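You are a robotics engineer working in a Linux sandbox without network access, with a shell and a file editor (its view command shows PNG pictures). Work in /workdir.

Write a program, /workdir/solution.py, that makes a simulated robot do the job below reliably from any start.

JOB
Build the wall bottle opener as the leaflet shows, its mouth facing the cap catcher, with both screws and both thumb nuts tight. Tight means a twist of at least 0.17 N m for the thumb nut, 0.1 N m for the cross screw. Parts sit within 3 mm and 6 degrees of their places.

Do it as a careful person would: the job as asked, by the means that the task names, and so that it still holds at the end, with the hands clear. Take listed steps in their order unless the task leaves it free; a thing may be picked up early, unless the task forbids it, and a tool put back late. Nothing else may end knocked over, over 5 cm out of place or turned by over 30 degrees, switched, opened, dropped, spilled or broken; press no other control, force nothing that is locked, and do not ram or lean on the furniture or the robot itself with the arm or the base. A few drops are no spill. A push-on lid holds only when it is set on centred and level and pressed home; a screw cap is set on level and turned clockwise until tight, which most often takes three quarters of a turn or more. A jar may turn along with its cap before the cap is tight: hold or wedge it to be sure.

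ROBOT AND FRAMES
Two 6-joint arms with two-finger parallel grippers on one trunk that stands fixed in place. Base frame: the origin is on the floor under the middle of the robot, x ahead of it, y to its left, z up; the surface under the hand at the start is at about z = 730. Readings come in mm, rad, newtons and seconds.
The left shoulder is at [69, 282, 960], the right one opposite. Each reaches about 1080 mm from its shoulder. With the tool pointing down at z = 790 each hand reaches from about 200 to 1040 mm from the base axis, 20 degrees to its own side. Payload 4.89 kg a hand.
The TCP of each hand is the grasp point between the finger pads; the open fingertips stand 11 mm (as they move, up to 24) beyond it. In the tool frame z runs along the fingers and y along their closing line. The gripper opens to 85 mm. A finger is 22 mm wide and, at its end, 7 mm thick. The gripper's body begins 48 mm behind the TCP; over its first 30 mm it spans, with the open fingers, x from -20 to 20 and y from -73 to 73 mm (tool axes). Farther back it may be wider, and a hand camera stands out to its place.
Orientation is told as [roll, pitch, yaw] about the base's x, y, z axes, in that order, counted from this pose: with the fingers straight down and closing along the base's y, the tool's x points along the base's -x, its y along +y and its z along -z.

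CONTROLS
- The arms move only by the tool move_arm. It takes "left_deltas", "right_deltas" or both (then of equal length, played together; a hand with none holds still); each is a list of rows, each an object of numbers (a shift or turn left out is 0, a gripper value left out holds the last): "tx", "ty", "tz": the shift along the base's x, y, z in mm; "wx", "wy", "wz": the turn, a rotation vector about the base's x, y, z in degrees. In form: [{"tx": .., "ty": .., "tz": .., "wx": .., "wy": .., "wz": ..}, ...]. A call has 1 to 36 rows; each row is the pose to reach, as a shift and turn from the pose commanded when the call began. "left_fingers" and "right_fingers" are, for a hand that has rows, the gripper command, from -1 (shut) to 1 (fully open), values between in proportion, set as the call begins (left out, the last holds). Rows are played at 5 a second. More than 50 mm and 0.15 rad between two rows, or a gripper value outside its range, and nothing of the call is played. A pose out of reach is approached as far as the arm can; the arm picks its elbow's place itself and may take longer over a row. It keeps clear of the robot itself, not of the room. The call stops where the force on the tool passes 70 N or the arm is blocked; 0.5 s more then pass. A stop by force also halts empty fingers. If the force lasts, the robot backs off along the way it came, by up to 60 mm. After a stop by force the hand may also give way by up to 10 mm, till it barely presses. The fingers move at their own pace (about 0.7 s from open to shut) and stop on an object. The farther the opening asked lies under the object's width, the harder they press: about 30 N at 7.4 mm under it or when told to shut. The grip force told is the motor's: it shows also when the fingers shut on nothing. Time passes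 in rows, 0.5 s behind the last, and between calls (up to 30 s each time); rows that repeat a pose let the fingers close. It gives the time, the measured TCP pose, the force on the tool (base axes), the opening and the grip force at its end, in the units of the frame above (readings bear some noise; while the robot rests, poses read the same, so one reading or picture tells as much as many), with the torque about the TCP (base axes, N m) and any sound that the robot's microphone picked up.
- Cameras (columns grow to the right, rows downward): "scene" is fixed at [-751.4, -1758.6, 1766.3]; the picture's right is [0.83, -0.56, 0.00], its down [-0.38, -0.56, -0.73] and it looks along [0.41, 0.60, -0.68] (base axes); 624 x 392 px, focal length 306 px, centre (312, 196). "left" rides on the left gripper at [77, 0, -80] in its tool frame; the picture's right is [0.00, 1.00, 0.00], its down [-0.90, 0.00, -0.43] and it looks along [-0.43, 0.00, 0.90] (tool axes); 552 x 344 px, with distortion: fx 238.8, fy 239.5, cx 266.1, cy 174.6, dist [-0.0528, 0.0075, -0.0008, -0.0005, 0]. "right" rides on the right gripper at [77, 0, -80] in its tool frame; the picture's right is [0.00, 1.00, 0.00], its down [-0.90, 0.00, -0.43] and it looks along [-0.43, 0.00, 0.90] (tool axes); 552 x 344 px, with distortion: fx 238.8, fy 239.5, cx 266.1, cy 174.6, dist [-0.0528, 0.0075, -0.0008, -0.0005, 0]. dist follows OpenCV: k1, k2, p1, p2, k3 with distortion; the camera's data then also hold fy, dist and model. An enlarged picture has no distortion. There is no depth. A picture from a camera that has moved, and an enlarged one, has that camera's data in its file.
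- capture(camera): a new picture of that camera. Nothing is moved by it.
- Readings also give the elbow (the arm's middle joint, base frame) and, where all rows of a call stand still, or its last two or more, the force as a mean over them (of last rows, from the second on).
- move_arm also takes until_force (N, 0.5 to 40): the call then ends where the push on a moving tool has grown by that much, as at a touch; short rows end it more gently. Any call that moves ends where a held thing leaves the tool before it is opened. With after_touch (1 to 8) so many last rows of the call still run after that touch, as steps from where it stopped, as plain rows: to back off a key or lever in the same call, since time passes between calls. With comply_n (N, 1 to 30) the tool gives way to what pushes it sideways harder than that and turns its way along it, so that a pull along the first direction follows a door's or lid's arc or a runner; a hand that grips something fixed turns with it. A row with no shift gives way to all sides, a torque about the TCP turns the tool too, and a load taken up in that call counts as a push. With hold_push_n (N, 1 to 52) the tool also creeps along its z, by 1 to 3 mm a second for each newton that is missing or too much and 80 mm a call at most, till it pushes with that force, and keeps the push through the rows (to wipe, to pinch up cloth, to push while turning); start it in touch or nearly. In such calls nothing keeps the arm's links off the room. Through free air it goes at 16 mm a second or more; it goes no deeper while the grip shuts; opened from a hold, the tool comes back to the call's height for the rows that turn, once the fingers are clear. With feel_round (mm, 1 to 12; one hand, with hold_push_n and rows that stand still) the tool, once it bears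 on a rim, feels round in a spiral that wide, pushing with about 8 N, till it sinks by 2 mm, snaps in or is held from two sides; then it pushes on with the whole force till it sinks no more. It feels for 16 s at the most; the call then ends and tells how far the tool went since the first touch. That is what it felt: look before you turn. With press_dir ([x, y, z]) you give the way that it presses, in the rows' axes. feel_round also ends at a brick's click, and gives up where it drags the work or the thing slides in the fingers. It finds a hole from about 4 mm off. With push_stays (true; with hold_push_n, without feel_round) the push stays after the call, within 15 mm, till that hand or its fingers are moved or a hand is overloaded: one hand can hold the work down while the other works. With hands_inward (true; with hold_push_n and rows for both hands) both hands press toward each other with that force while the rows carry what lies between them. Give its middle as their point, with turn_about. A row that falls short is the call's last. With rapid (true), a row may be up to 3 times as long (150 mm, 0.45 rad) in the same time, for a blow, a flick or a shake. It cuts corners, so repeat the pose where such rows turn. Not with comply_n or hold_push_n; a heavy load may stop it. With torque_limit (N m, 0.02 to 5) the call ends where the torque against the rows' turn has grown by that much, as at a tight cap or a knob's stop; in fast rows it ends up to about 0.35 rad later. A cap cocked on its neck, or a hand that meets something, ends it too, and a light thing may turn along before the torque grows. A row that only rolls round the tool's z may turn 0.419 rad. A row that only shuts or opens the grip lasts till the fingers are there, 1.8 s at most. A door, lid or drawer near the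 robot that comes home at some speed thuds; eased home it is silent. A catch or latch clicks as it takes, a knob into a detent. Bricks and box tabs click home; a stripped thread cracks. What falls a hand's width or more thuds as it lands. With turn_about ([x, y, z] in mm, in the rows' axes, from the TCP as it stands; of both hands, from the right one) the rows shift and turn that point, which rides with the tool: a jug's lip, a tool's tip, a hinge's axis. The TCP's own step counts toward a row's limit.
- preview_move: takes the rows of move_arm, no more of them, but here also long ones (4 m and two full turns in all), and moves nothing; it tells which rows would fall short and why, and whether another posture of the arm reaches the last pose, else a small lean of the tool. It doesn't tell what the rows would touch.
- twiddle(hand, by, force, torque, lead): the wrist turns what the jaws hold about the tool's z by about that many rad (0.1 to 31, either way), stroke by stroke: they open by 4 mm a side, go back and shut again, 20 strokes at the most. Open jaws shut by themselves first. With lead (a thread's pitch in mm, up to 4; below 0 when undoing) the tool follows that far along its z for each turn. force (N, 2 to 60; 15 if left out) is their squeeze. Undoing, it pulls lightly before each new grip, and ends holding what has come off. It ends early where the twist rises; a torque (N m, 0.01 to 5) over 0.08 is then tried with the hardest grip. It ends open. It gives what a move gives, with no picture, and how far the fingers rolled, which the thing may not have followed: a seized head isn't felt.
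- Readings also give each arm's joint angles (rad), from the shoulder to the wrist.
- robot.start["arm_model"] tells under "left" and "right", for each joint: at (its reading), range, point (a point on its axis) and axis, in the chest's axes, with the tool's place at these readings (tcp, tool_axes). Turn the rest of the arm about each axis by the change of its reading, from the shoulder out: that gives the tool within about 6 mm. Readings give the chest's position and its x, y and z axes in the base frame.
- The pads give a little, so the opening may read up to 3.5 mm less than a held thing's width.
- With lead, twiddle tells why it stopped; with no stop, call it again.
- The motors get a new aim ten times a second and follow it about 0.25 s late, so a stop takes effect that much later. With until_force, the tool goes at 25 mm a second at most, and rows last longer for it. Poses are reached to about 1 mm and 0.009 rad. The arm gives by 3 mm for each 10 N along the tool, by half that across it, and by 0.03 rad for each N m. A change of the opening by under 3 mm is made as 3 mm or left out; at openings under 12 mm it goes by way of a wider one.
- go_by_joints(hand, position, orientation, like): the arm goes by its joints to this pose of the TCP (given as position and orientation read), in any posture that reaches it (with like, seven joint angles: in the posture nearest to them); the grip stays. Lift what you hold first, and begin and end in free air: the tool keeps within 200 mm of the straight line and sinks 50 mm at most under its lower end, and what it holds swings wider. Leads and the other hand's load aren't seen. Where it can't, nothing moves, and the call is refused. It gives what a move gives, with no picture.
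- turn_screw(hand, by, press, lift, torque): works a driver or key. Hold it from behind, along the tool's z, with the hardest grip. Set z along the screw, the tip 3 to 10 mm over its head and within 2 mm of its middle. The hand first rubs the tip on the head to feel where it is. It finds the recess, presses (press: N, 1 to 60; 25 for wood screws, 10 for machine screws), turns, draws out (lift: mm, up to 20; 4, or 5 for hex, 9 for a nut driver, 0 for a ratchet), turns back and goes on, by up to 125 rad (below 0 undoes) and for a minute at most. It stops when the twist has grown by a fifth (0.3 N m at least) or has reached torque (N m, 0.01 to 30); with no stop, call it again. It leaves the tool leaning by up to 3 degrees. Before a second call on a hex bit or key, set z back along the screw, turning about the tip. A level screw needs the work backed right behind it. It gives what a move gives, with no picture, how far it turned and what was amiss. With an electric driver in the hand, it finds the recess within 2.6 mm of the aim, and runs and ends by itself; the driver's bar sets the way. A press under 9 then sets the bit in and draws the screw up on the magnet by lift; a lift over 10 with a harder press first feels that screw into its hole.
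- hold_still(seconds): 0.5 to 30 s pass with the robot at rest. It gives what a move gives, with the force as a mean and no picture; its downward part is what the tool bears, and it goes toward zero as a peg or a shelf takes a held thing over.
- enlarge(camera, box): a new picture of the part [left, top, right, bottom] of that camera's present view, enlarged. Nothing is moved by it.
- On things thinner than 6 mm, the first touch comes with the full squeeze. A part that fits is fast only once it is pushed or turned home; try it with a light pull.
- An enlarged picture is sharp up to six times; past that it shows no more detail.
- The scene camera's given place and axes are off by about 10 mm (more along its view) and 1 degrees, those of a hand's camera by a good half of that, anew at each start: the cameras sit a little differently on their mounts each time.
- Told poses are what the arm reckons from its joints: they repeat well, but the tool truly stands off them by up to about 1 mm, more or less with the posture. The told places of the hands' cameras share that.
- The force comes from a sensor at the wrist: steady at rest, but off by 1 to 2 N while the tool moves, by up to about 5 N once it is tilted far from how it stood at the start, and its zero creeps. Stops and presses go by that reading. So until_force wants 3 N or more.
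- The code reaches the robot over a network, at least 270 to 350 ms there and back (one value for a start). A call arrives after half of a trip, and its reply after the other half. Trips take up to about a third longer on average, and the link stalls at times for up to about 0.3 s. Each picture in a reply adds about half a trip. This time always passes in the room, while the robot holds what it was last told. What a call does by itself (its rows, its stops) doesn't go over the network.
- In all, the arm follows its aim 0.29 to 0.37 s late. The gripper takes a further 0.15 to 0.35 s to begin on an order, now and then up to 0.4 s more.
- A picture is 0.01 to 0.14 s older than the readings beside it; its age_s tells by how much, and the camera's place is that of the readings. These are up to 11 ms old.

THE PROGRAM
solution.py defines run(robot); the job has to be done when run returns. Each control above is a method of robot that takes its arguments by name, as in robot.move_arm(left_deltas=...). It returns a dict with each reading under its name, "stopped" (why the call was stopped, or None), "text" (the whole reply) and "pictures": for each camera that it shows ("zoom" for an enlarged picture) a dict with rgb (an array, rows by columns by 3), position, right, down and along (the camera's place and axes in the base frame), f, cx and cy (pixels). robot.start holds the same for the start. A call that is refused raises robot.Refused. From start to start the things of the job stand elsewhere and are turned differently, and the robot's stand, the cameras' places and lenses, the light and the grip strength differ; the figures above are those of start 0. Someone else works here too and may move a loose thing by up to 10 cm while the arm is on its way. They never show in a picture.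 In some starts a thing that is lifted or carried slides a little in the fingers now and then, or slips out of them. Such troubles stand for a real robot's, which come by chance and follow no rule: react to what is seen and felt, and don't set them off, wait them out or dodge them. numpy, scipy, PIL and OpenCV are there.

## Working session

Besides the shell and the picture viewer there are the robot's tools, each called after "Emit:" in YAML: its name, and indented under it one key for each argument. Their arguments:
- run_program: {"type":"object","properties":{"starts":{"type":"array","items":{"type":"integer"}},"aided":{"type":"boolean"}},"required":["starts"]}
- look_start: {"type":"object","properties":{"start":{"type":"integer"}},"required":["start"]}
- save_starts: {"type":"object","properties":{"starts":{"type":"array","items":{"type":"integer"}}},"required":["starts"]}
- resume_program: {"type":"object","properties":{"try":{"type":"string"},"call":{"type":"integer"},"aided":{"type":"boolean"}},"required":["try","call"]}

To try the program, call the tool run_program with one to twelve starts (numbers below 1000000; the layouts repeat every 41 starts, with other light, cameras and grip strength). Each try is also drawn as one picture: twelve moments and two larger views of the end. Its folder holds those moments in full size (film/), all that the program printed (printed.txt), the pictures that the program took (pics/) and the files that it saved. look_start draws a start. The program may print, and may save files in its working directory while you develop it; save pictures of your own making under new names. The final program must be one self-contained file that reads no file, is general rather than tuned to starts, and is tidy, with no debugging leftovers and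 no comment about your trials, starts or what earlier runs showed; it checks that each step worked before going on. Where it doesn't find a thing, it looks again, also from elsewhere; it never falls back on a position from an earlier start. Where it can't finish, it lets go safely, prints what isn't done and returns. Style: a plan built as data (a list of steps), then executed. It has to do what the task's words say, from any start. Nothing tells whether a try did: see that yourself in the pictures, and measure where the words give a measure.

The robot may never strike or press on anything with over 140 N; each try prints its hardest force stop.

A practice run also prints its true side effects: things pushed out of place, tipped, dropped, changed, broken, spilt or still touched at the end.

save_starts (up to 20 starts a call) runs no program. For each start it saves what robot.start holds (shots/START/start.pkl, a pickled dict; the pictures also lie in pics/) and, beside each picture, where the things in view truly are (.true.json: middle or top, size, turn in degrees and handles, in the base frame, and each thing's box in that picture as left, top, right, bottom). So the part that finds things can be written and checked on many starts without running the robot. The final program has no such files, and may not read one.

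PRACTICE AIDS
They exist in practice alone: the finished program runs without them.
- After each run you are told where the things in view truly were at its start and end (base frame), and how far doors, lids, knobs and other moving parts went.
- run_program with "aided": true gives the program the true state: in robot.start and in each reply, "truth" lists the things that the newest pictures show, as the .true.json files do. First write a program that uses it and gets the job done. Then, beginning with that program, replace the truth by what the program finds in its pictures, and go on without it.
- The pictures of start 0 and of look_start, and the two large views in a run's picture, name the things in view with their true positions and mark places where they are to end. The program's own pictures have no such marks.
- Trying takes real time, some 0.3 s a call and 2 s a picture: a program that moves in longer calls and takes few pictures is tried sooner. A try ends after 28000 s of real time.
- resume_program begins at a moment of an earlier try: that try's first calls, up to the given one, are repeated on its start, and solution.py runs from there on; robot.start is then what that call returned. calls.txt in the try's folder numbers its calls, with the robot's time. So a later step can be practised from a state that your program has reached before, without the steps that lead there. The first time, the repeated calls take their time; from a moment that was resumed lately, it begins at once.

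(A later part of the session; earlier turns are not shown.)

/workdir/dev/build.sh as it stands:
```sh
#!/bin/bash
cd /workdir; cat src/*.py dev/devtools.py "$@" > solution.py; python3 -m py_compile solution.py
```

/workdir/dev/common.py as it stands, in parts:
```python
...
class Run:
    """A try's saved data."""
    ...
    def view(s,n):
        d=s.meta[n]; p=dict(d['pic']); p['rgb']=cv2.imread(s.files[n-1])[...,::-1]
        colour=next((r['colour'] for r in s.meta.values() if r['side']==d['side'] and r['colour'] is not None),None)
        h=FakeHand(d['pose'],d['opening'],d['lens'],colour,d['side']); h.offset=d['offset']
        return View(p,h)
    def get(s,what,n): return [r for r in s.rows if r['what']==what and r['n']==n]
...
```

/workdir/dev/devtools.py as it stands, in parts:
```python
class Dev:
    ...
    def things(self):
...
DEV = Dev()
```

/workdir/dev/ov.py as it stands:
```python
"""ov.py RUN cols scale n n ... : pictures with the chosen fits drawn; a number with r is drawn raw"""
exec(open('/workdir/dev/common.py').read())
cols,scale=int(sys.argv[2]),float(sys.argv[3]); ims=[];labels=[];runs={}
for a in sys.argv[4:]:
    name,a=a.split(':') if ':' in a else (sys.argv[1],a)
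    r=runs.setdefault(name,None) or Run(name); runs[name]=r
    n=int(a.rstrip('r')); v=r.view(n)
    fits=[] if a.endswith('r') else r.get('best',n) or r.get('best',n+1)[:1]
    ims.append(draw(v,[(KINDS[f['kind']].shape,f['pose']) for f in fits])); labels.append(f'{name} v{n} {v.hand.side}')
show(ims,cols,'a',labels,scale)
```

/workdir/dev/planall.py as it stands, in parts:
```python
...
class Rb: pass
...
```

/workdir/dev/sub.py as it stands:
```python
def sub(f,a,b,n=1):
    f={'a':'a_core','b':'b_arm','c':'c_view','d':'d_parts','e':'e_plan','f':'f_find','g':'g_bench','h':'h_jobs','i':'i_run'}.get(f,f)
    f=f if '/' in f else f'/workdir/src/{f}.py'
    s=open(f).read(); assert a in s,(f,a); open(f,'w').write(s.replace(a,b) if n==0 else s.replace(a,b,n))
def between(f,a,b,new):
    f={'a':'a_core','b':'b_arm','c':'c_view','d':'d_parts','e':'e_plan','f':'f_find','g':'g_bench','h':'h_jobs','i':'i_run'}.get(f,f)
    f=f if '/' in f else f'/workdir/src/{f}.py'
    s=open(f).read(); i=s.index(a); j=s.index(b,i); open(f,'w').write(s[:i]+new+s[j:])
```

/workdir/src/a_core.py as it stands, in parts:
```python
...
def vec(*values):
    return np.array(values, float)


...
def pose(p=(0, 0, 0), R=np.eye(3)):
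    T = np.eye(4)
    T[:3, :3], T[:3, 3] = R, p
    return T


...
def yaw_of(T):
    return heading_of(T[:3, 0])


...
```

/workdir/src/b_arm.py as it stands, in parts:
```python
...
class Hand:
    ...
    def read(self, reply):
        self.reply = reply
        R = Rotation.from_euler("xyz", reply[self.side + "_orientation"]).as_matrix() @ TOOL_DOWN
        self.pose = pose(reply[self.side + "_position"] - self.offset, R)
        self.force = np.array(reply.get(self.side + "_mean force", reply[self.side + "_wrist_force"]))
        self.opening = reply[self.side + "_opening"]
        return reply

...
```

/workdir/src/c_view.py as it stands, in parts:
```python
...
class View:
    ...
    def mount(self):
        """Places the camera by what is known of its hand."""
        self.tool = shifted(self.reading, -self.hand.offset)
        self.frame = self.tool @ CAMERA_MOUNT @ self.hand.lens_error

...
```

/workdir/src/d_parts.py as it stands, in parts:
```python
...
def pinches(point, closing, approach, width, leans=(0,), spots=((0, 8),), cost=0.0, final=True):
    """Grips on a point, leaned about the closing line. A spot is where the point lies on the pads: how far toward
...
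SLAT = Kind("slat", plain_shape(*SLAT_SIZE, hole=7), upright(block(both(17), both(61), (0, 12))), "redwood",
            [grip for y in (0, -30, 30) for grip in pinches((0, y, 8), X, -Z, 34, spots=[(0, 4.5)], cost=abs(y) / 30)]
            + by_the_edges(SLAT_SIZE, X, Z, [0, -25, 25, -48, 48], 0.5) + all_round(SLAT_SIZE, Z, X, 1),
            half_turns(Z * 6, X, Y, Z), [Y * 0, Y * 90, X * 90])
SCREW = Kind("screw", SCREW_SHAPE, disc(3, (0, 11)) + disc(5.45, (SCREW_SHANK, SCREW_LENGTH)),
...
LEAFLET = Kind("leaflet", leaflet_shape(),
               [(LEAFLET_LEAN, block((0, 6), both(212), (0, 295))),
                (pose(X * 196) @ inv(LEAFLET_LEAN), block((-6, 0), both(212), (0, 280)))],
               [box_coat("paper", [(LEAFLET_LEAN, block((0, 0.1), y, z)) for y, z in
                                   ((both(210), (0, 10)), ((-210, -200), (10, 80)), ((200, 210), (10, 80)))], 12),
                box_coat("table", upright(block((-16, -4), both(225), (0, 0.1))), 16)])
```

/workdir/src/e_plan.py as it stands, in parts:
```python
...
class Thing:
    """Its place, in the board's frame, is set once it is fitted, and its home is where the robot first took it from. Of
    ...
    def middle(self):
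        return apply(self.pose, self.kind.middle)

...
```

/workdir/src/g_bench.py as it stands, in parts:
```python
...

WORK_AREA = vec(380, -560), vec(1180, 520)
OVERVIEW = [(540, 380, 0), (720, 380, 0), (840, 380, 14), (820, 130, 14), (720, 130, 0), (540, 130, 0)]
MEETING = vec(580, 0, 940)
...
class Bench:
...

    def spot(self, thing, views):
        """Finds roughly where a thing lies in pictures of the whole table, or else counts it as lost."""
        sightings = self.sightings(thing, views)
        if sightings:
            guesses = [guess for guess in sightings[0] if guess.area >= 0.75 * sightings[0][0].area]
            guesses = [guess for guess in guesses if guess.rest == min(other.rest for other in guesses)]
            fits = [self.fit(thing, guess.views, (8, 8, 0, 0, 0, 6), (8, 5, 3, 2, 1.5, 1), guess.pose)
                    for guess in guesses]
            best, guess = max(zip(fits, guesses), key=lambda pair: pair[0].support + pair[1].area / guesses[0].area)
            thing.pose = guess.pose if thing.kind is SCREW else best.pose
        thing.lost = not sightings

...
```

```bash
cd /workdir && cat src/f_find.py; cat dev/tsurvey.py; cat dev/brief.sh
```

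```text
# ---------------------------------------------------------------------------------------------------------------------
# Finding things by their colours and outlines
# ---------------------------------------------------------------------------------------------------------------------

ALIKE = {"oak": {"maple"}, "steel": {"black"}}
DICE = np.random.default_rng(0)


@dataclass
class Guess:
    """A pose, the net area in the right colour that it covers, what share of its outline that is, which of the kind's
    rests it is, if any, and the pictures that show it."""
    pose: np.ndarray
    area: float
    fill: float
    rest: int
    views: list


class Search:
    """What some pictures say for and against a kind of thing, apart from the things that are known to be there."""

    def __init__(self, kind, views, known):
        self.kind, self.views = kind, views
        materials = {coat.material for coat in kind.coats}
        materials = materials.union(*[ALIKE.get(material, ()) for material in materials])
        alike = [thing for thing in known if thing.kind is LEAFLET
                 or materials & ({"walnut"} if thing.kind is RACK else {coat.material for coat in thing.kind.coats})]
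        self.maps = {}
        for view in views:
            blind = view.outline([box for thing in alike for box in thing.boxes], 5 if kind is SCREW else 2)
            blind |= view.outline([(view.tool, box) for box in view.finger_boxes], 1)
            seen = (~blind).astype(np.float32)
            boxes = [box for thing in known for box in thing.boxes]
            doubt, covered = np.where(view.outline(boxes), np.float32(-0.25), np.float32(-1)), view.outline(boxes, -2)
            self.maps[view] = [np.dstack([np.maximum(2 * view.share(coat.material, covered) - 1, doubt) * seen, seen])
                               for coat in kind.coats]

    def patches(self, relief, low, high):
        """Parts of a stretch of the table that show the kind's colour, each as points on what lies there."""
        step = np.clip(self.kind.radius / 8, 1.5, 5)
        x, y = np.mgrid[low[0]:high[0]:step, low[1]:high[1]:step]
        floor = np.dstack([x, y, relief.at(np.dstack([x, y]))])
        height = np.median(apply(self.kind.lying(turn(self.kind.rests[0]), 0, 0, 0), self.kind.coats[0].points)[:, 2])
        total = np.zeros(x.shape + (2,))
        for view in self.views:
            total += sample(self.maps[view][0], view.project(floor + Z * height))
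        shows = (total[..., 0] > -0.2 * total[..., 1]) & (total[..., 1] > 0.5)
        labels, _ = ndimage.label(ndimage.binary_opening(shows, np.ones((2, 2))))
        sizes = np.bincount(labels.ravel())[1:]
        least = 0.02 * np.linalg.norm(self.kind.coats[0].areas, axis=1).sum() / step ** 2
        return [floor[labels == i + 1] for i in np.argsort(-sizes)[:12] if sizes[i] > least]

    def likeness(self, poses, views):
        """For each pose, the area of the right colour less that of a wrong one, and the area that is seen."""
        total = np.zeros((len(poses), 2))
        for i, coat in enumerate(self.kind.coats):
            points, areas = carried(poses, coat.points), coat.areas @ np.swapaxes(poses[:, :3, :3], 1, 2)
            for view in views:
                facing = np.maximum(dot(unit(view.eye - points), areas), 0)
                total += (facing[..., None] * sample(self.maps[view][i], view.project(points))).sum(1)
        return total.T / len(views)

    def cover(self, T, views):
        """The same for one pose, as that area and its share of what is seen. A loose part is gone over pixel by
        pixel."""
        if not self.kind.grips:
            area, seen = self.likeness(T[None], views)[:, 0]
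            return area, area / max(seen, 1)
        total, foot = np.zeros(2), np.r_[apply(T, self.kind.middle)[:2], TABLE]
        for view in views:
            inside = view.outline([(T @ frame, box) for frame, box in self.kind.bulk])
            total += np.max([layer[inside] for layer in self.maps[view]], axis=0).sum(0) / view.scale(foot) ** 2
        return total[0] / len(views), total[0] / max(total[1], 1)

    def climb(self, poses, views, spread):
        """Moves each pose by ever smaller random steps to where it covers the most of its colour."""
        for shrink in 0.75 ** np.arange(10):
            steps = DICE.normal(size=(len(poses), 16, 6)) * spread * shrink * (DICE.random((len(poses), 16, 6)) < 0.6)
            steps[:, 0] = 0
            trials = np.repeat(poses[:, None], 16, 1)
            middles = trials[..., :3, :3] @ self.kind.middle + trials[..., :3, 3]
            trials[..., :3, :3] = turn(steps[..., 3:].reshape(-1, 3)).reshape(-1, 16, 3, 3) @ trials[..., :3, :3]
            trials[..., :3, 3] = middles + steps[..., :3] - trials[..., :3, :3] @ self.kind.middle
            scores = self.likeness(trials.reshape(-1, 4, 4), views)[0].reshape(-1, 16)
            poses = trials[np.arange(len(poses)), scores.argmax(1)]
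        return poses

    def seeds(self, patch, rest, views):
        """The best few of many poses in one rest that are strewn over a patch, each turned another way."""
        kind = self.kind
        yaws = [0] if kind.spins(rest) else (-3, 0, 3) if kind is LEAFLET else range(0, 360, 15)
        poses = np.array([kind.lying(turn(Z * yaw) @ turn(rest), 0, 0, 0) for yaw in yaws])[np.arange(480) % len(yaws)]
        poses[:, :2, 3] = -poses[:, :2, :3] @ kind.coats[0].points.mean(0)
        poses[:, :3, 3] += patch[DICE.integers(len(patch), size=len(poses))]
        poses, chosen = poses[np.argsort(-self.likeness(poses, views)[0])], []
        while len(poses) and len(chosen) < 3:
            chosen.append(poses[0])
            for twin in kind.twins[:1] if kind.turned else kind.twins:
                poses = poses[dot(poses[:, :3, :3], (chosen[-1] @ twin)[:3, :3]).sum(1) < 2.5]
        return chosen

    def guesses(self, relief, low, high, loose):
        """For each patch in a stretch of the table, the poses that would explain it; the best come first. A loose thing
        may also lean on others."""
        found, radius = [], self.kind.radius
        spread = vec(radius / 5, radius / 5, 0, 0, 0, 2 if self.kind is LEAFLET else 10)
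        for patch in self.patches(relief, low, high):
            probes, centre = patch[None, ::len(patch) // 50 + 1] + Z * 5, patch.mean(0)
            shown = {view: sample(self.maps[view][0], view.project(probes))[0, :, 1].mean() for view in self.views}
            views = [view for view in shown if shown[view] > 0.1]
            views = sorted(views, key=lambda view: -shown[view] ** 2 * view.scale(centre))[:4]
            if views:
                rests, poses = zip(*[(i, T) for i, rest in enumerate(self.kind.rests + self.kind.perches)
                                     for T in self.seeds(patch, rest, views)])
                poses = self.climb(np.array(poses), views, spread)
                guesses = [Guess(T, *self.cover(T, views), rest, views) for rest, T in zip(rests, poses)]
                if loose:
                    poses = np.array([guess.pose for guess in sorted(guesses, key=lambda guess: -guess.area)[:6]])
                    poses = self.climb(poses, views, spread + vec(0, 0, radius / 8, 12, 12, 0))
                    guesses += [Guess(T, *self.cover(T, views), None, views) for T in poses]
                found.append(sorted(guesses, key=lambda guess: -guess.area))
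        return sorted(found, key=lambda guesses: -guesses[0].area)
"""tsurvey.py RUN... : replays the survey on saved pictures"""
__name__='x'
exec(open('/workdir/dev/planall.py').read())
for name in sys.argv[1:]:
    r=Run(name); things,st=r.things(23); rb=Rb(); rb.start=pickle.load(open('shots/0/start.pkl','rb')); b=Bench(rb)
    views=[r.view(n) for n in range(1,13)]; DEV.truth={}
    for n in range(1,21): DEV.note(r.meta[n])
    b.overview=lambda:views
    def cal(hand,first):
        m=next(m for n,m in r.meta.items() if n>20 and m['side']==hand.side) if any(n>20 and m['side']==hand.side for n,m in r.meta.items()) else None
        for v in views:
            if m and v.hand.side==hand.side: v.hand.lens_error,v.hand.offset=m['lens'],m['offset']
        b.board.pose=things[0].pose
    b.calibrate=cal
    def sv(bench):
        for t in bench.things:
            e=DEV.error(t.kind,t.pose,list(DEV.truth.values()))
            print('  ',t.kind.name,'LOST'*t.lost,t.middle.round(),e)
    DEV.surveyed=sv
    b.inspect=lambda t:None
    print(name); survey(b,None)
#!/bin/bash
# one line a run: attempts per part
for r in /workdir/runs/$1; do echo "${r##*start}:" $(sed -E 's/\[ +/[/g; s/ +/ /g' $r/log.txt | awk '
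/STEP/{printf "|%s ", substr($4,1,2) substr($6,1,1)}
/ leg /{printf ($0~/stop at/)?"L":($0~/NONE/)?"?":($0~/BLOCKED/)?"B":""}
/ shove /{printf "S"}
/press_in/{printf "p"} / lower /{printf "w"} /turn_screw/{printf ($0~/turned: [01]\./)?"0":"t"} /twiddle/{printf "n"} /hand-over/{printf "h"}
/SETBACK/{printf ($0~/slipped/)?"(slip)":"(X)"} /SHORT/{printf "(short)"} /BUG/{printf "(BUG)"}' | sed -E 's/\|([a-z]+) /|\1:/g'); done
```

```bash
cd /workdir && python3 - <<'E'
exec(open('/workdir/dev/sub.py').read())
sub('d','''            [grip for y in (0, -30, 30) for grip in pinches((0, y, 8), X, -Z, 34, spots=[(0, 4.5)], cost=abs(y) / 30)]
''','''            [grip for y in (0, -30, 30)
             for grip in pinches((0, y, 9), X, -Z, 34, spots=[(0, 5.5), (0, 3.5)], cost=abs(y) / 30)]
''')
E
cat src/c_view.py | sed -n 1,175p
```

```text
# ---------------------------------------------------------------------------------------------------------------------
# Pictures, and fitting known shapes to them
# ---------------------------------------------------------------------------------------------------------------------


def block(x, y, z):
    """A box as its low and its high corner, from its three ranges."""
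    return np.array([sorted(x), sorted(y), sorted(z)], float).T


def corners_of(box):
    return np.array(list(itertools.product(*box.T)))


def hidden(points, eye, boxes):
    """Which points lie behind or in one of the boxes, seen from the eye."""
    out = np.zeros(len(points), bool)
    ray = points - eye
    ray = np.where(np.abs(ray) < 1e-9, 1e-9, ray)
    for low, high in boxes:
        a, b = (low - eye) / ray, (high - eye) / ray
        enter, leave = np.minimum(a, b).max(1), np.maximum(a, b).min(1)
        out |= (enter < leave) & (enter < 1) & (leave > 0)
    return out


def sample(image, uv, border=cv2.BORDER_CONSTANT):
    return cv2.remap(image, uv.astype(np.float32), None, cv2.INTER_LINEAR, borderMode=border)


def finger_boxes(opening, margin=0.0):
    """The fingers and their links, in the tool frame."""
    tip, m = fingertip(opening), margin
    boxes = [block((-20 - m, 20 + m), (-45 - m, 45 + m), (-80, -48 + m))]
    for s in (-1, 1):
        inner = opening / 2 - m
        boxes += [block((-11 - m, 11 + m), (s * inner, s * (opening / 2 + 7.5 + m)), (tip - 38, tip + m)),
                  block((-8 - m, 8 + m), (s * inner, s * (opening / 2 + 14 + m)), (tip - 38, tip - 6 + m)),
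                  block((-14 - m, 14 + m), (s * inner, s * (opening / 2 + 27 + m)), (-70, tip - 39 + m)),
                  block((-20 - m, 20 + m), (s * 0.3 * inner, s * (62 + 0.12 * opening + m)), (-80, tip - 56 + m))]
    return boxes


# Colours are logarithms: red over green, green over blue and brightness, counted from the table's colour. Each material
# has a mean, a spread and the correlations between the three.
MATERIALS = {
    "table": ((0, 0, -0.04), (0.014, 0.017, 0.12), (0.5, -0.3, -0.3)),
    "paper": ((-0.01, -0.03, 0.2), (0.017, 0.018, 0.08), (0.5, -0.1, -0.1)),
    "black": ((0.01, -0.03, -0.83), (0.016, 0.018, 0.14), (0.3, 0, 0)),
    "green": ((-0.38, 0.29, -0.43), (0.045, 0.052, 0.15), (-0.8, 0.5, -0.5)),
    "oak": ((0.23, 0.27, -0.24), (0.03, 0.051, 0.13), (0.5, -0.6, -0.2)),
    "maple": ((0.12, 0.19, -0.11), (0.044, 0.056, 0.29), (0.9, -0.8, -0.8)),
    "walnut": ((0.12, 0.11, -0.63), (0.024, 0.033, 0.23), (0.7, -0.2, -0.1)),
    "redwood": ((0.46, 0.04, -0.73), (0.054, 0.031, 0.14), (0.7, -0.3, -0.3)),
    "red": ((0.9, 0.02, -0.67), (0.144, 0.05, 0.29), (0.8, -0.8, -0.8)),
    "brass": ((0.2, 0.88, -0.52), (0.042, 0.097, 0.27), (0.7, -0.8, -0.6)),
}


def likelihood(colours, material):
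    mean, spread, (ab, al, bl) = MATERIALS[material]
    whiten = np.linalg.cholesky(np.linalg.inv(np.outer(spread, spread) * [[1, ab, al], [ab, 1, bl], [al, bl, 1]])).T
    z = cv2.transform(colours, np.column_stack([whiten, -whiten @ mean]))
    return np.float32(np.linalg.det(whiten)) * cv2.pow(1 + cv2.transform(z * z, np.full((1, 3), 0.25)), -3.5)


class View:
    """An undistorted picture from a hand's camera, with the camera's place and what stands in front of it."""

    def __init__(self, picture, hand):
        self.hand, self.rgb = hand, picture["rgb"].astype(np.float32)
        self.f, self.middle = picture["f"], vec(picture["cx"], picture["cy"])
        axes = Rotation.from_matrix(np.column_stack([picture["right"], picture["down"], picture["along"]])).as_matrix()
        self.reading = pose(hand.pose[:3, 3] + hand.offset, axes @ CAMERA_MOUNT[:3, :3].T)
        self.finger_boxes, self.screens = finger_boxes(hand.opening, 1.0), []
        self.tone = cv2.GaussianBlur(self.rgb + 25, (0, 0), 0.8)
        self.mount()

    def mount(self):
        """Places the camera by what is known of its hand."""
        self.tool = shifted(self.reading, -self.hand.offset)
        self.frame = self.tool @ CAMERA_MOUNT @ self.hand.lens_error

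    @cached_property
    def colours(self):
        logs = np.log(cv2.GaussianBlur(self.rgb, (0, 0), 0.7) + 8)
        return cv2.transform(logs, np.array([[1, -1, 0], [0, 1, -1], [1 / 3] * 3]))

    @cached_property
    def likelihoods(self):
        return sum(likelihood(self.colours - self.hand.table_colour, material) for material in MATERIALS)

    def share(self, material, covered):
        """How likely each pixel is to show a material. Steel has no colour of its own: where known things cover the
        table it is what is grey, and elsewhere what is grey, stands out from its surroundings and glitters."""
        colours = self.colours - self.hand.table_colour
        if material != "steel":
            return likelihood(colours, material) / self.likelihoods
        size, tint = colours.shape[1::-1], np.hypot(colours[..., 0] + 0.015, colours[..., 1] + 0.035)
        scale = self.scale(self.at_height(vec(*size) / 2, TABLE))
        grey = np.exp(-(tint / 0.13) ** 4)
        levels = np.clip(np.where(grey[..., None] > 0.5, colours, (0, 0, -0.2)) * 80 + 128, 0, 255).astype(np.uint8)
        small = cv2.resize(levels, None, None, 0.5 / scale, 0.5 / scale, cv2.INTER_AREA)
        surroundings = (cv2.resize(cv2.medianBlur(small, 13), size).astype(np.float32) - 128) / 80
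        contrast = np.minimum(np.linalg.norm((colours - surroundings) * np.float32([10, 10, 3]), axis=-1), 1.5) * grey
        dy, dx = np.array(np.gradient(colours[..., 2])) * scale * cv2.erode(grey, np.ones((3, 3)))
        xx, xy, yy = (cv2.GaussianBlur(product, (0, 0), 3 * scale) for product in (dx * dx, dx * dy, dy * dy))
        glitter = np.clip((xx + yy - np.hypot(xx - yy, 2 * xy)) / 0.05 ** 2, 0, 1)
        if scale > 3:
            light = cv2.GaussianBlur(colours[..., 2], (0, 0), 0.6)
            grain = cv2.GaussianBlur((light - cv2.GaussianBlur(light, (0, 0), 0.45 * scale)) ** 2, (0, 0), 0.45 * scale)
            contrast = grey * grain ** 2 / (grain ** 2 + max(0.02 ** 2, 6 * np.median(grain)) ** 2)
        on_things = np.exp(-(tint / np.maximum(0.55 * cv2.GaussianBlur(tint, (0, 0), 8 * scale), 0.05)) ** 4)
        return np.minimum(cv2.GaussianBlur(np.maximum(contrast * glitter, covered * on_things), (0, 0), 0.6 * scale), 1)

    def outline(self, screens, margin=0.0):
        """The pixels that show boxes, each given with its pose."""
        mask = np.zeros(self.rgb.shape[:2], np.uint8)
        for T, box in screens:
            corners = apply(T, corners_of(box + [[-margin], [margin]]))
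            if self.scale(corners).max() > 0:
                pixels = np.clip(self.project(corners), -9999, 9999).round().astype(np.int32)
                cv2.fillConvexPoly(mask, cv2.convexHull(pixels), 1)
        return mask > 0

    @property
    def eye(self):
        return self.frame[:3, 3]

    def project(self, points):
        p = apply(inv(self.frame), points)
        return self.f * p[..., :2] / np.maximum(p[..., 2:], 1) + self.middle - 0.5

    def rays(self, pixels):
        xy = (np.asarray(pixels, float) + 0.5 - self.middle) / self.f
        return np.concatenate([xy, np.ones_like(xy[..., :1])], -1) @ self.frame[:3, :3].T

    def at_height(self, pixels, z):
        ray = self.rays(pixels)
        return self.eye + ray * (z - self.eye[2]) / ray[..., 2:]

    def scale(self, point):
        """Pixels for each mm at a point."""
        return self.f / apply(inv(self.frame), point)[..., 2]

    def sees(self, points, border=3):
        uv = self.project(points)
        seen = np.all((uv > border) & (uv < vec(*self.rgb.shape[1::-1]) - 1 - border), axis=1)
        for T, boxes in [(self.tool, self.finger_boxes)] + self.screens:
            seen &= ~hidden(apply(inv(T), points), apply(inv(T), self.eye), boxes)
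        return seen

    def steps(self, uv, normal, reach):
        """How strongly the colour changes along each normal, for offsets within the reach."""
        offsets = np.arange(-np.ceil(reach) - 1, np.ceil(reach) + 1.1, 0.5)
        line = uv[:, None] + normal[:, None] * offsets[None, :, None]
        tangent = normal[:, None, ::-1] * vec(1, -1)
        tones = sum(sample(self.tone, line + k * tangent, cv2.BORDER_REPLICATE) for k in (-1.5, 0, 1.5)) / 3
        change = (tones[:, 2:] - tones[:, :-2]) / ndimage.uniform_filter1d(tones, 25, axis=1, mode="nearest")[:, 1:-1]
        grey = change.mean(2, keepdims=True)
        return offsets[1:-1], np.sqrt(grey[..., 0] ** 2 + 6 * ((change - grey) ** 2).mean(2))


class Shape:
    """The edges of a rigid thing, in its own frame, and the boxes that hide them."""

    def __init__(self, bevel=0.0):
        self.bevel = bevel
        self.rows = np.zeros((0, 4, 3))
        self.boxes = []

    def line(self, a, b, face_a=Z, face_b=Z, spacing=2.5, inset=1.0):
        a, b = vec(*a), vec(*b)
```

```bash
cd /workdir && python3 dev/ov.py 029_start149 4 0.7 1 2 3 4 5 6 7 8 9 10 11 12; cat dev/planall.py | head -60
```

```text
exec(open('/workdir/dev/common.py').read()); os.chdir('/tmp'); exec(open('/workdir/dev/devtools.py').read()); os.chdir('/workdir')
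import json
class Rb: pass
TR=pickle.load(open('dev/truth9.pkl','rb'))
def bench_of(k):
    r=Rb(); r.start=pickle.load(open(f'shots/{k}/start.pkl','rb'))
    b=Bench(r); DEV.truth={}
    for f in glob.glob(f'shots/{k}/pics/*.true.json'):
        tr=json.load(open(f)); DEV.note(dict(truth=tr if isinstance(tr,list) else tr['things']))
    DEV.note(dict(truth=TR.get(k,[]))); b.things=DEV.things()
    return b
def route(b,th,finish):
    """simulates fetch"""
    kind=th.kind; txt=''
    for _ in range(5):
        relief=b.relief(th); stops=b.stops(kind)
        leg=next_leg(relief,b.hands,th,finish(relief),stops)
        r=b.blocker(th,leg is None)
        if r: txt+=f'(aside {r.kind.name})'; r.pose=r.kind.lying(turn(r.kind.rests[0]),*b.free_spots(r.kind)[0]); continue
        if leg is None:
            def shove(t,anchors,distance,hands=None,toward=None):
                nonlocal txt
                rs=b.relief(),b.relief(t)
                cost,start,shift=min((rake(*rs,h,t,a,distance,toward) for a in anchors for h in b.hands),key=lambda o:o[0])
                if np.isinf(cost): raise Setback('x')
                txt+=f'(shove {t.kind.name[:3]})'; t.pose=shifted(t.pose,shift-5*unit(shift)); b.update()
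            b.shove=shove; b.inspect=lambda t:None
            try: b.dislodge(th)
            except Setback: return txt+f'FAIL{np.round(th.middle)}'
            continue
        a=angle_between(leg.tool[:3,2],-Z)
        txt+=f"{leg.hand.side[0]}{a:.0f}"+('' if leg.stop is None else '*')
        if leg.stop is None: return txt
        th.pose=next(t for s,t in stops if s is leg.stop)
    return txt+'LOOP'
def near(b,point,distance):
    hand=min(b.hands,key=lambda h:np.linalg.norm(apply(b.board.pose,point)-h.base))
    cost,start,shift=min((rake(b.relief(),b.relief(b.board),hand,b.board,a,distance) for a in apply(b.board.pose,[point+X*x for x in (0,-25,25,-50,50)])),key=lambda o:o[0])
    if np.isinf(cost): return '(BOARDFAIL)'
    b.board.pose=shifted(b.board.pose,shift-5*unit(shift)); b.update()
    return f'(board{cost:.1f})'
if __name__=='__main__':
  rng=np.random.default_rng(int(os.environ.get('SEED',0)))
  for k in (map(int,sys.argv[1:]) if sys.argv[1:] else range(41)):
    b=bench_of(k)
    for t in b.things:
        if t.kind in (SCREW,NUT): t.pose=pose(t.middle,turn(Z*rng.uniform(0,360)))@pose(-t.middle)@t.pose
    out=[]; t0=time.time()
    for step in PLAN:
        if step.do is return_driver and b.all(DRIVER):
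            d=b.all(DRIVER)[0]; home=d.pose; txt=''
            for least in (8,2,2,None):
                spares=np.array([[driving_spare(b,h.mate)] for h in b.hands])
                if least and spares.max()<least: txt+=near(b,X*POCKET_X,min(18-spares.max(),35))
            costs=np.where(spares>=0,np.maximum(24-spares,0)/4,np.inf)+DRIVER.unfit
            out.append(f'drv{spares.ravel()[::-1]}:'+txt+route(b,d,lambda _:costs)); d.pose=home
        if step.kind is None or step.do is drive_screw: continue
        kind=step.kind
        th=min((t for t in b.all(kind) if t.place is None),key=lambda t:t.middle[0],default=None)
        if th is None: continue
```

View /workdir/pics/a.png

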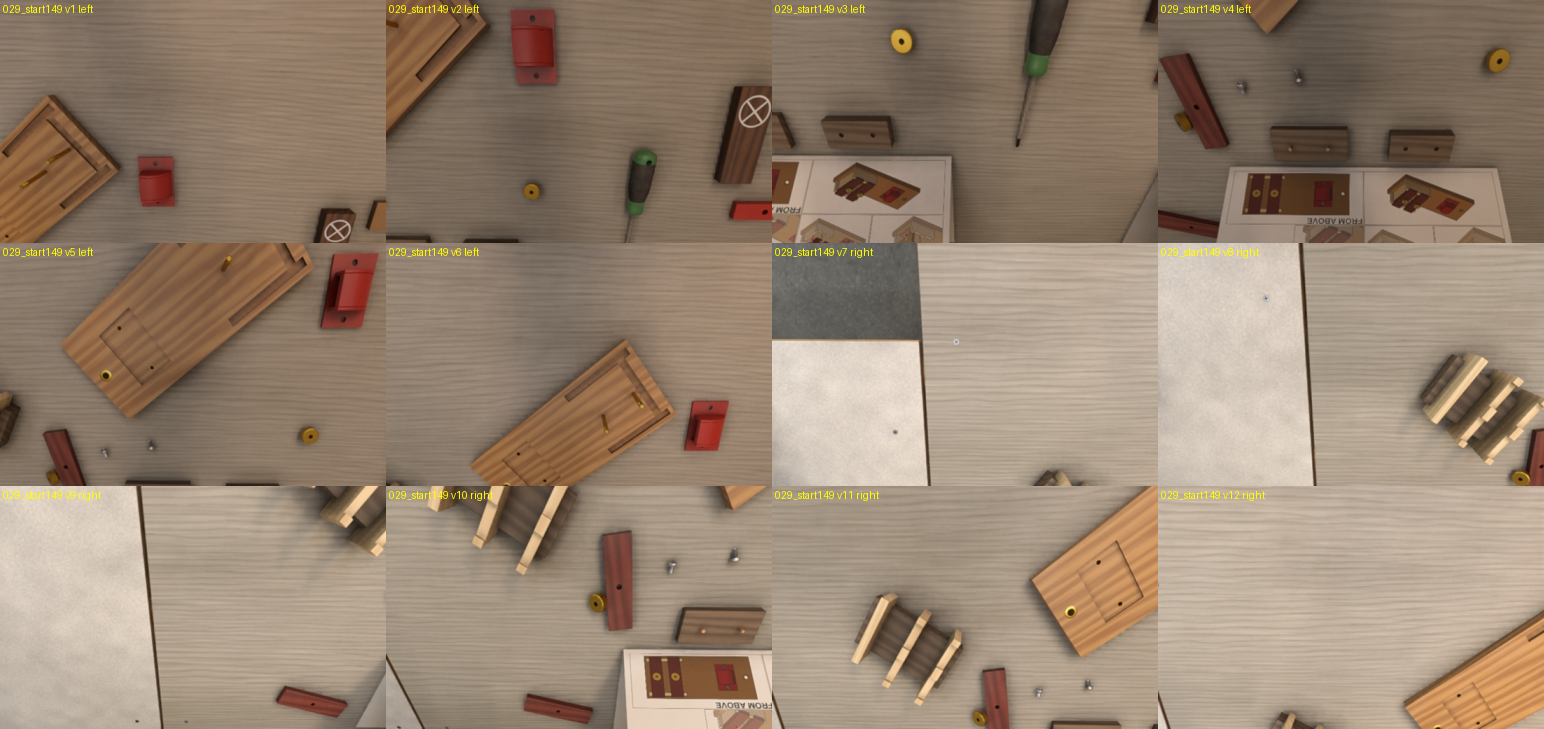

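```bash
cd /workdir && python3 - <<'E'
exec(open('/workdir/dev/sub.py').read())
sub('g','''    def spot(self, thing, views):
        """Finds roughly where a thing lies in pictures of the whole table, or else counts it as lost."""
        sightings = self.sightings(thing, views)
''','''    def spot(self, thing, views):
        """Finds roughly where a thing lies in pictures of the whole table, or else counts it as lost."""
        sightings = self.sightings(thing, views, FAR_SIDE if thing.kind is LEAFLET else WORK_AREA)
''')
sub('g','''WORK_AREA = vec(380, -560), vec(1180, 520)
''','''WORK_AREA, FAR_SIDE = (vec(380, -560), vec(1180, 520)), (vec(840, -560), vec(1180, 520))
''')
E
dev/build.sh; ls runs | tr '\n' ' '; cat dev/common.py | head -70; time python3 dev/tsurvey.py 029_start149
```

```text
002_start1 005_start0 006_start0 007_start0 008_start0 008_start12 008_start24 008_start5 009_start14 009_start17 009_start18 009_start2 009_start20 009_start26 009_start28 009_start33 009_start34 009_start37 009_start38 009_start9 010_start0 011_start0 012_start0 013_start0 014_start0 015_start0 016_start0 016_start1 016_start10 016_start3 016_start4 016_start5 016_start6 016_start7 017_start1 017_start12 017_start4 017_start6 018_start0 018_start34 018_start5 019_start0 019_start34 019_start5 020_start0 020_start12 020_start34 020_start5 021_start0 021_start5 022_start41 022_start43 022_start46 022_start50 022_start55 022_start58 022_start61 022_start66 022_start67 022_start69 022_start73 022_start78 023_start41 023_start46 023_start50 023_start61 023_start66 023_start69 024_start103 024_start110 024_start46 024_start50 024_start55 024_start61 024_start66 024_start67 024_start73 024_start75 024_start84 024_start94 025_start100 025_start103 025_start105 025_start112 025_start121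 025_start55 025_start66 025_start83 025_start84 025_start86 025_start94 025_start98 026_start101 026_start104 026_start106 026_start109 026_start85 026_start88 026_start89 026_start90 026_start92 026_start93 026_start95 026_start97 027_start102 027_start108 027_start111 027_start113 027_start115 027_start117 027_start118 027_start119 027_start120 027_start122 027_start88 027_start99 028_start130 028_start131 028_start132 028_start133 028_start134 028_start135 028_start136 028_start137 028_start138 028_start139 028_start140 028_start141 029_start132 029_start140 029_start142 029_start143 029_start144 029_start145 029_start146 029_start147 029_start148 029_start149 029_start150 029_start151 import pickle,glob,sys,os,time
from PIL import Image, ImageDraw
for _f in sorted(glob.glob('/workdir/src/*.py')): exec(compile(open(_f).read(),_f,'exec'))
np.set_printoptions(precision=2,suppress=True,linewidth=200)
def draw(view,items,scale=1):
    im=cv2.resize(view.rgb.astype(np.uint8),None,fx=scale,fy=scale,interpolation=cv2.INTER_CUBIC)
    for shape,T in items:
        p,_=shape.edges(apply(inv(T),view.eye)); p=apply(T,p); p=p[view.sees(p)]
        for u in (view.project(p)+.5)*scale-.5: cv2.circle(im,tuple(np.round(u*16).astype(int)),12,(0,255,255),-1,cv2.LINE_AA,4)
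    return im
def show(ims,cols,name='a',labels=None,scale=1):
    ims=[np.clip(i,0,255).astype(np.uint8) for i in ims]
    if scale!=1: ims=[cv2.resize(i,None,fx=scale,fy=scale,interpolation=cv2.INTER_AREA) for i in ims]
    h=max(i.shape[0] for i in ims); w=max(i.shape[1] for i in ims)
    out=Image.new('RGB',(w*cols,h*((len(ims)+cols-1)//cols)))
    for k,i in enumerate(ims):
        p=Image.fromarray(i).convert('RGB')
        if labels: ImageDraw.Draw(p).text((3,3),str(labels[k]),fill=(255,255,0))
        out.paste(p,(k%cols*w,k//cols*h))
    out.save(f'/workdir/pics/{name}.png')
def data9():
    return {int(r.split('start')[1]):pickle.load(open(r+'/data.pkl','rb')) for r in glob.glob('/workdir/runs/009*')}
class FakeHand:
    def __init__(s,T,opening,lens,colour=None,side=None): s.pose,s.opening,s.lens_error,s.table_colour,s.offset,s.side=T,opening,lens,colour,np.zeros(3),side
def loadview(run,n):
    d=pickle.load(open(sorted(glob.glob('/workdir/runs/'+run))[-1]+f'/v{n:03d}.pkl','rb'))
    p=dict(d['pic']); p['rgb']=cv2.imdecode(p['rgb'],1)
    return View(p,FakeHand(d['pose'],d['opening'],d['lens'],d.get('colour'),d['side'])),d
def views9(d,k):
    LENS=pickle.load(open('/workdir/dev/lens9.pkl','rb'))
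    vs=[(s['tag'],View(s['pic'],FakeHand(s['pose'],s['opening'],LENS[k][s['side']],None,s['side']))) for s in d['shots'] if s['tag']!='fing']
    for side in ('left','right'):
        c=np.median(np.concatenate([v.colours[::4,::4].reshape(-1,3) for g,v in vs if g=='survey' and v.hand.side==side]),0)
        for g,v in vs:
            if v.hand.side==side: v.hand.table_colour=c
    return vs
class Run:
    """A try's saved data."""
    def __init__(s,run):
        s.dir=sorted(glob.glob('/workdir/runs/'+run))[-1]; s.rows=[]
        with open(s.dir+'/data.pkl','rb') as f:
            while True:
                try: s.rows.append(pickle.load(f))
                except Exception: break
        s.files=sorted(glob.glob(s.dir+'/pics/*_zoom.png'),key=lambda p:int(os.path.basename(p).split('_')[0]))
        s.meta={r['n']:r for r in s.rows if r['what']=='view'}
    def view(s,n):
        d=s.meta[n]; p=dict(d['pic']); p['rgb']=cv2.imread(s.files[n-1])[...,::-1]
        colour=next((r['colour'] for r in s.meta.values() if r['side']==d['side'] and r['colour'] is not None),None)
        h=FakeHand(d['pose'],d['opening'],d['lens'],colour,d['side']); h.offset=d['offset']
        return View(p,h)
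    def get(s,what,n): return [r for r in s.rows if r['what']==what and r['n']==n]
    def things(s,n):
        r=[r for r in s.rows if r['what']=='state' and r['n']<=n][-1]
        return [Thing(KINDS[k],T,place,lost=lost) for k,T,place,lost in r['things']],r
KINDS={k.name:k for k in list(globals().values()) if isinstance(k,Kind)}
029_start149
   backboard  [629. 112. 771.] 
   leaflet  [1055.  150.  870.] 
   leaflet  [1040.  700.  868.] 
   panel rack  [ 756. -206.  743.] 
   side panel  [ 782. -166.  766.] 
   side panel  [ 756. -206.  766.] 
   bottom panel  [ 730. -247.  762.] 
   nut board  [912.  70. 743.] 
   screw block  [913. 230. 741.] 
   opener  [610. 324. 746.] 
   slat  [858. -78. 736.] 
   slat  [1080. -168.  736.] 
   thumb nut  [801. 307. 738.] 
   thumb nut  [ 879. -104.  738.] 
   screwdriver  [834. 466. 744.] 
   screw  [822.  61. 734.] 
   screw  [836. -13. 734.] 
real	0m18.489s
user	0m17.836s
sys	0m0.789s
```

```bash
cd /workdir && cat > dev/tleaf.py <<'E'
"""tleaf.py RUN... : the leaflet as the survey finds it"""
__name__='x'
exec(open('/workdir/dev/planall.py').read())
for name in sys.argv[1:]:
    r=Run(name); things,st=r.things(23); rb=Rb(); rb.start=pickle.load(open('shots/0/start.pkl','rb')); b=Bench(rb)
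    views=[r.view(n) for n in range(1,13)]; DEV.truth={}
    for side in ('left','right'):
        m=next((m for n,m in r.meta.items() if n>20 and m['side']==side),None)
        for v in views:
            if m and v.hand.side==side: v.hand.lens_error,v.hand.offset=m['lens'],m['offset']; v.mount()
    b.things=[things[0]]
    t=Thing(LEAFLET,pose(MEETING),lost=True)
    s=b.sightings(t,views,FAR_SIDE)
    b.spot(t,views)
    k=int(name.split('start')[1])%41
    tr=[x for f in glob.glob(f'shots/{k}/pics/*.true.json') for x in (lambda j:j if isinstance(j,list) else j['things'])(json.load(open(f))) if 'leaflet' in str(x.get('name'))]
    print(name,'LOST'*t.lost,t.middle.round(),round(yaw_of(t.pose),1),[(round(g[0].area),round(g[0].fill,2)) for g in s[:3]],'| true',{tuple(np.round(x.get('middle',x.get('top',[0]))[:2])) for x in tr},flush=True)
E
R=$(ls runs | grep -E '^02[6-9]'); (python3 dev/tleaf.py $(echo "$R" | head -24) > /tmp/l1.txt 2>&1 & python3 dev/tleaf.py $(echo "$R" | tail -24) > /tmp/l2.txt 2>&1; wait); cat /tmp/l1.txt /tmp/l2.txt | sed 's/np.float64//g' | cut -c1-170
```

```text
026_start101  [1026.   70.  870.] 2.2 [(5168, (0.84)), (706, (0.33)), (409, (0.65))] | true set()
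026_start104  [1081.  -49.  870.] 0.2 [(4667, (0.86))] | true set()
026_start106  [1012.    9.  870.] -1.8 [(3676, (0.78)), (2093, (0.36))] | true set()
026_start109  [1037.  -24.  870.] -1.1 [(4274, (0.88)), (2636, (0.42))] | true set()
026_start85  [1022.  -75.  870.] 3.6 [(3596, (0.75)), (3130, (0.41)), (571, (0.14))] | true set()
026_start88  [1074. -112.  870.] 1.3 [(4320, (0.88)), (3484, (0.4))] | true set()
026_start89  [1062.   57.  870.] 1.7 [(3581, (0.69)), (541, (0.74))] | true set()
026_start90  [1025. -134.  870.] 0.0 [(5021, (0.82)), (3437, (0.4)), (403, (0.55))] | true set()
026_start92  [1014.   47.  870.] -0.3 [(3706, (0.79)), (680, (0.17))] | true {(np.int64(0),)}
026_start93  [1080.   52.  870.] -0.3 [(4796, (0.89))] | true set()
026_start95  [1034.  -12.  870.] 0.5 [(4134, (0.84)), (520, (0.49))] | true set()
026_start97  [1081.   51.  870.] 0.5 [(4381, (0.83)), (2543, (0.43)), (1162, (0.64))] | true set()
027_start102  [1130. -113.  870.] 0.7 [(4476, (0.86))] | true set()
027_start108  [1053.  339.  870.] 0.3 [(3895, (0.6)), (1246, (0.21)), (474, (0.87))] | true set()
027_start111  [1116.   39.  870.] -0.2 [(3896, (0.69)), (1771, (0.28))] | true set()
027_start113  [1078.   60.  870.] -2.1 [(4829, (0.91)), (2093, (0.33))] | true set()
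027_start115  [1081.   99.  870.] -0.1 [(4033, (0.78)), (626, (0.56))] | true set()
027_start117  [1010.  242.  870.] 3.5 [(5250, (0.89)), (3136, (0.5)), (2359, (0.5))] | true set()
027_start118  [1022. -111.  870.] -2.2 [(5504, (0.93)), (4715, (0.71)), (3082, (0.44))] | true set()
027_start119  [1031.   -1.  870.] -0.0 [(4482, (0.77)), (3940, (0.79)), (2950, (0.49))] | true set()
027_start120  [1118.   35.  870.] 0.0 [(4831, (0.85)), (1358, (0.23))] | true set()
027_start122  [1131.   25.  870.] 0.5 [(4325, (0.75)), (1383, (0.81)), (1154, (0.25))] | true set()
027_start88  [1074. -112.  870.] 1.7 [(5771, (0.9)), (3567, (0.41))] | true set()
027_start99  [1130.  -80.  870.] -2.7 [(3610, (0.67))] | true set()
028_start130  [1060.   55.  870.] 1.5 [(3375, (0.65)), (2845, (0.45)), (364, (0.74))] | true set()
028_start131  [1027. -136.  870.] 0.0 [(6174, (0.9)), (5610, (0.91)), (3668, (0.43))] | true set()
028_start132  [1032.  -37.  870.] -0.5 [(3670, (0.76)), (577, (0.1))] | true set()
028_start133  [1015.   47.  870.] -0.2 [(4346, (0.75)), (2206, (0.29)), (698, (0.65))] | true {(np.int64(0),)}
028_start134  [1081.   50.  870.] 0.0 [(4631, (0.88)), (1882, (0.53)), (1219, (0.2))] | true set()
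028_start135  [1023.  -60.  870.] -4.0 [(4338, (0.88)), (2814, (0.41))] | true set()
028_start136  [1033.  -11.  870.] 0.7 [(4457, (0.91))] | true set()
028_start137  [1181.  -51.  870.] 0.0 [(3800, (0.68))] | true set()
028_start138  [1079.   50.  870.] -0.1 [(4652, (0.87)), (2565, (0.43))] | true set()
028_start139  [1077.  104.  870.] -2.5 [(4390, (0.86)), (578, (0.15))] | true set()
028_start140  [1129.  -80.  870.] -2.7 [(4662, (0.86))] | true set()
028_start141  [1129.   19.  870.] -2.9 [(5255, (0.92)), (684, (0.16))] | true set()
029_start132  [1032.  -37.  870.] -0.3 [(3807, (0.79)), (1359, (0.47))] | true set()
029_start140  [1129.  -80.  870.] -2.8 [(4677, (0.85))] | true set()
029_start142  [1025.   68.  870.] 1.7 [(5063, (0.83)), (4558, (0.91))] | true set()
029_start143  [1131. -112.  870.] 0.8 [(4546, (0.83))] | true set()
029_start144  [1081.   -0.  870.] 0.0 [(4346, (0.84)), (2880, (0.38)), (2157, (0.36))] | true set()
029_start145  [1080.  -50.  870.] -0.0 [(4722, (0.9))] | true set()
029_start146  [1074.  -33.  870.] 4.1 [(4630, (0.88)), (720, (0.19))] | true set()
029_start147  [1013.    7.  870.] -1.7 [(4282, (0.91)), (2538, (0.4)), (45, (0.5))] | true set()
029_start148  [1071.   85.  870.] 4.6 [(4207, (0.8)), (742, (0.14)), (640, (0.78))] | true set()
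029_start149  [1054.  523.  870.] 0.2 [(2397, (0.38)), (1492, (0.91)), (1299, (0.24))] | true set()
029_start150  [1035.  -27.  870.] -1.1 [(4470, (0.9)), (1989, (0.29))] | true set()
029_start151  [1069.  173.  870.] -3.1 [(5220, (0.83)), (917, (0.14))] | true set()
```

```bash
cd /workdir && ls runs/029_start149 | head -20; python3 - <<'E'
import json,glob,pickle
for k in (26,35,10):
    for f in glob.glob(f'shots/{k}/pics/*.true.json'):
        j=json.load(open(f)); j=j if isinstance(j,list) else j['things']
        print(k,f,[x.get('name') for x in j])
TR=pickle.load(open('dev/truth9.pkl','rb')); print(TR.keys()); print([x for x in TR[26] if 'leaf' in x['name'] or 'card' in x['name']])
E
grep -h -i leaflet runs/027_start108/log.txt runs/027_start117/log.txt runs/024_start67/log.txt runs/029_start149/log.txt | head
```

```text
calls.txt
data.pkl
film
film.png
log.txt
pics
printed.txt
solution.py
26 shots/26/pics/000_scene.true.json ['oak backboard', 'notched catcher side', 'notched catcher side', 'catcher bottom', 'front slat', 'front slat', 'cast opener', 'thumb nut', 'thumb nut', 'cross screw', 'cross screw', 'cross screwdriver', 'panel rack', 'opener blank', 'screw block', 'backing square']
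26 shots/26/pics/000_right.true.json ['oak backboard', 'notched catcher side', 'notched catcher side', 'catcher bottom', 'front slat', 'front slat', 'cast opener', 'thumb nut', 'thumb nut', 'cross screw', 'cross screw', 'cross screwdriver', 'panel rack', 'opener blank', 'screw block', 'backing square']
26 shots/26/pics/000_left.true.json ['oak backboard', 'notched catcher side', 'notched catcher side', 'catcher bottom', 'front slat', 'front slat', 'cast opener', 'thumb nut', 'thumb nut', 'cross screw', 'cross screw', 'cross screwdriver', 'panel rack', 'opener blank', 'screw block', 'backing square']
35 shots/35/pics/000_scene.true.json ['oak backboard', 'notched catcher side', 'notched catcher side', 'catcher bottom', 'front slat', 'front slat', 'cast opener', 'thumb nut', 'thumb nut', 'cross screw', 'cross screw', 'panel rack', 'cross screwdriver', 'screw block', 'nut board']
35 shots/35/pics/000_right.true.json ['oak backboard', 'notched catcher side', 'notched catcher side', 'catcher bottom', 'front slat', 'front slat', 'cast opener', 'thumb nut', 'thumb nut', 'cross screw', 'cross screw', 'panel rack', 'cross screwdriver', 'screw block', 'nut board']
35 shots/35/pics/000_left.true.json ['oak backboard', 'notched catcher side', 'notched catcher side', 'catcher bottom', 'front slat', 'front slat', 'cast opener', 'thumb nut', 'thumb nut', 'cross screw', 'cross screw', 'panel rack', 'cross screwdriver', 'screw block', 'nut board']
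10 shots/10/pics/000_scene.true.json ['oak backboard', 'notched catcher side', 'notched catcher side', 'catcher bottom', 'front slat', 'front slat', 'cast opener', 'thumb nut', 'thumb nut', 'cross screw', 'cross screw', 'cross screwdriver', 'screw block', 'panel rack', 'nut board', 'wall opener leaflet']
10 shots/10/pics/000_right.true.json ['oak backboard', 'notched catcher side', 'notched catcher side', 'catcher bottom', 'front slat', 'front slat', 'cast opener', 'thumb nut', 'thumb nut', 'cross screw', 'cross screw', 'cross screwdriver', 'screw block', 'panel rack', 'nut board', 'wall opener leaflet']
10 shots/10/pics/000_left.true.json ['oak backboard', 'notched catcher side', 'notched catcher side', 'catcher bottom', 'front slat', 'front slat', 'cast opener', 'thumb nut', 'thumb nut', 'cross screw', 'cross screw', 'cross screwdriver', 'screw block', 'panel rack', 'nut board', 'wall opener leaflet']
dict_keys([38, 26, 18, 33, 37, 9, 34, 28, 17, 2, 20, 14])
[{'name': 'wall opener leaflet', 'centre': [1051.0, 149.0, 863.0], 'size': [420.0, 193.0, 265.0], 'yaw': -90.0, 'tilt': 0, 'foot_top_z': [730.0, 995.0]}]
[96s v22]   survey leaflet  [1054.  151.  870.] err [3.1 1.6 6.6] yaw 90 tilt 0/0
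[96s v22]   survey leaflet  [1039.  700.  868.] err [-11.9 551.    4.6] yaw -90 tilt 0/0
[100s v22]   survey leaflet  [1025.   45.  870.] err [5.4 1.  6.6] yaw 90 tilt 0/0
[100s v22]   survey leaflet  [1008.  700.  868.] err [-12.4 656.    4.6] yaw 86 tilt 0/0
[96s v22]   survey leaflet  [1054.  339.  870.] err [  3.4 189.8   6.6] yaw -89 tilt 0/0
[113s v22]   survey leaflet  [535. 354. 870.] 
[113s v22]   survey leaflet  [520. 700. 868.] 
```

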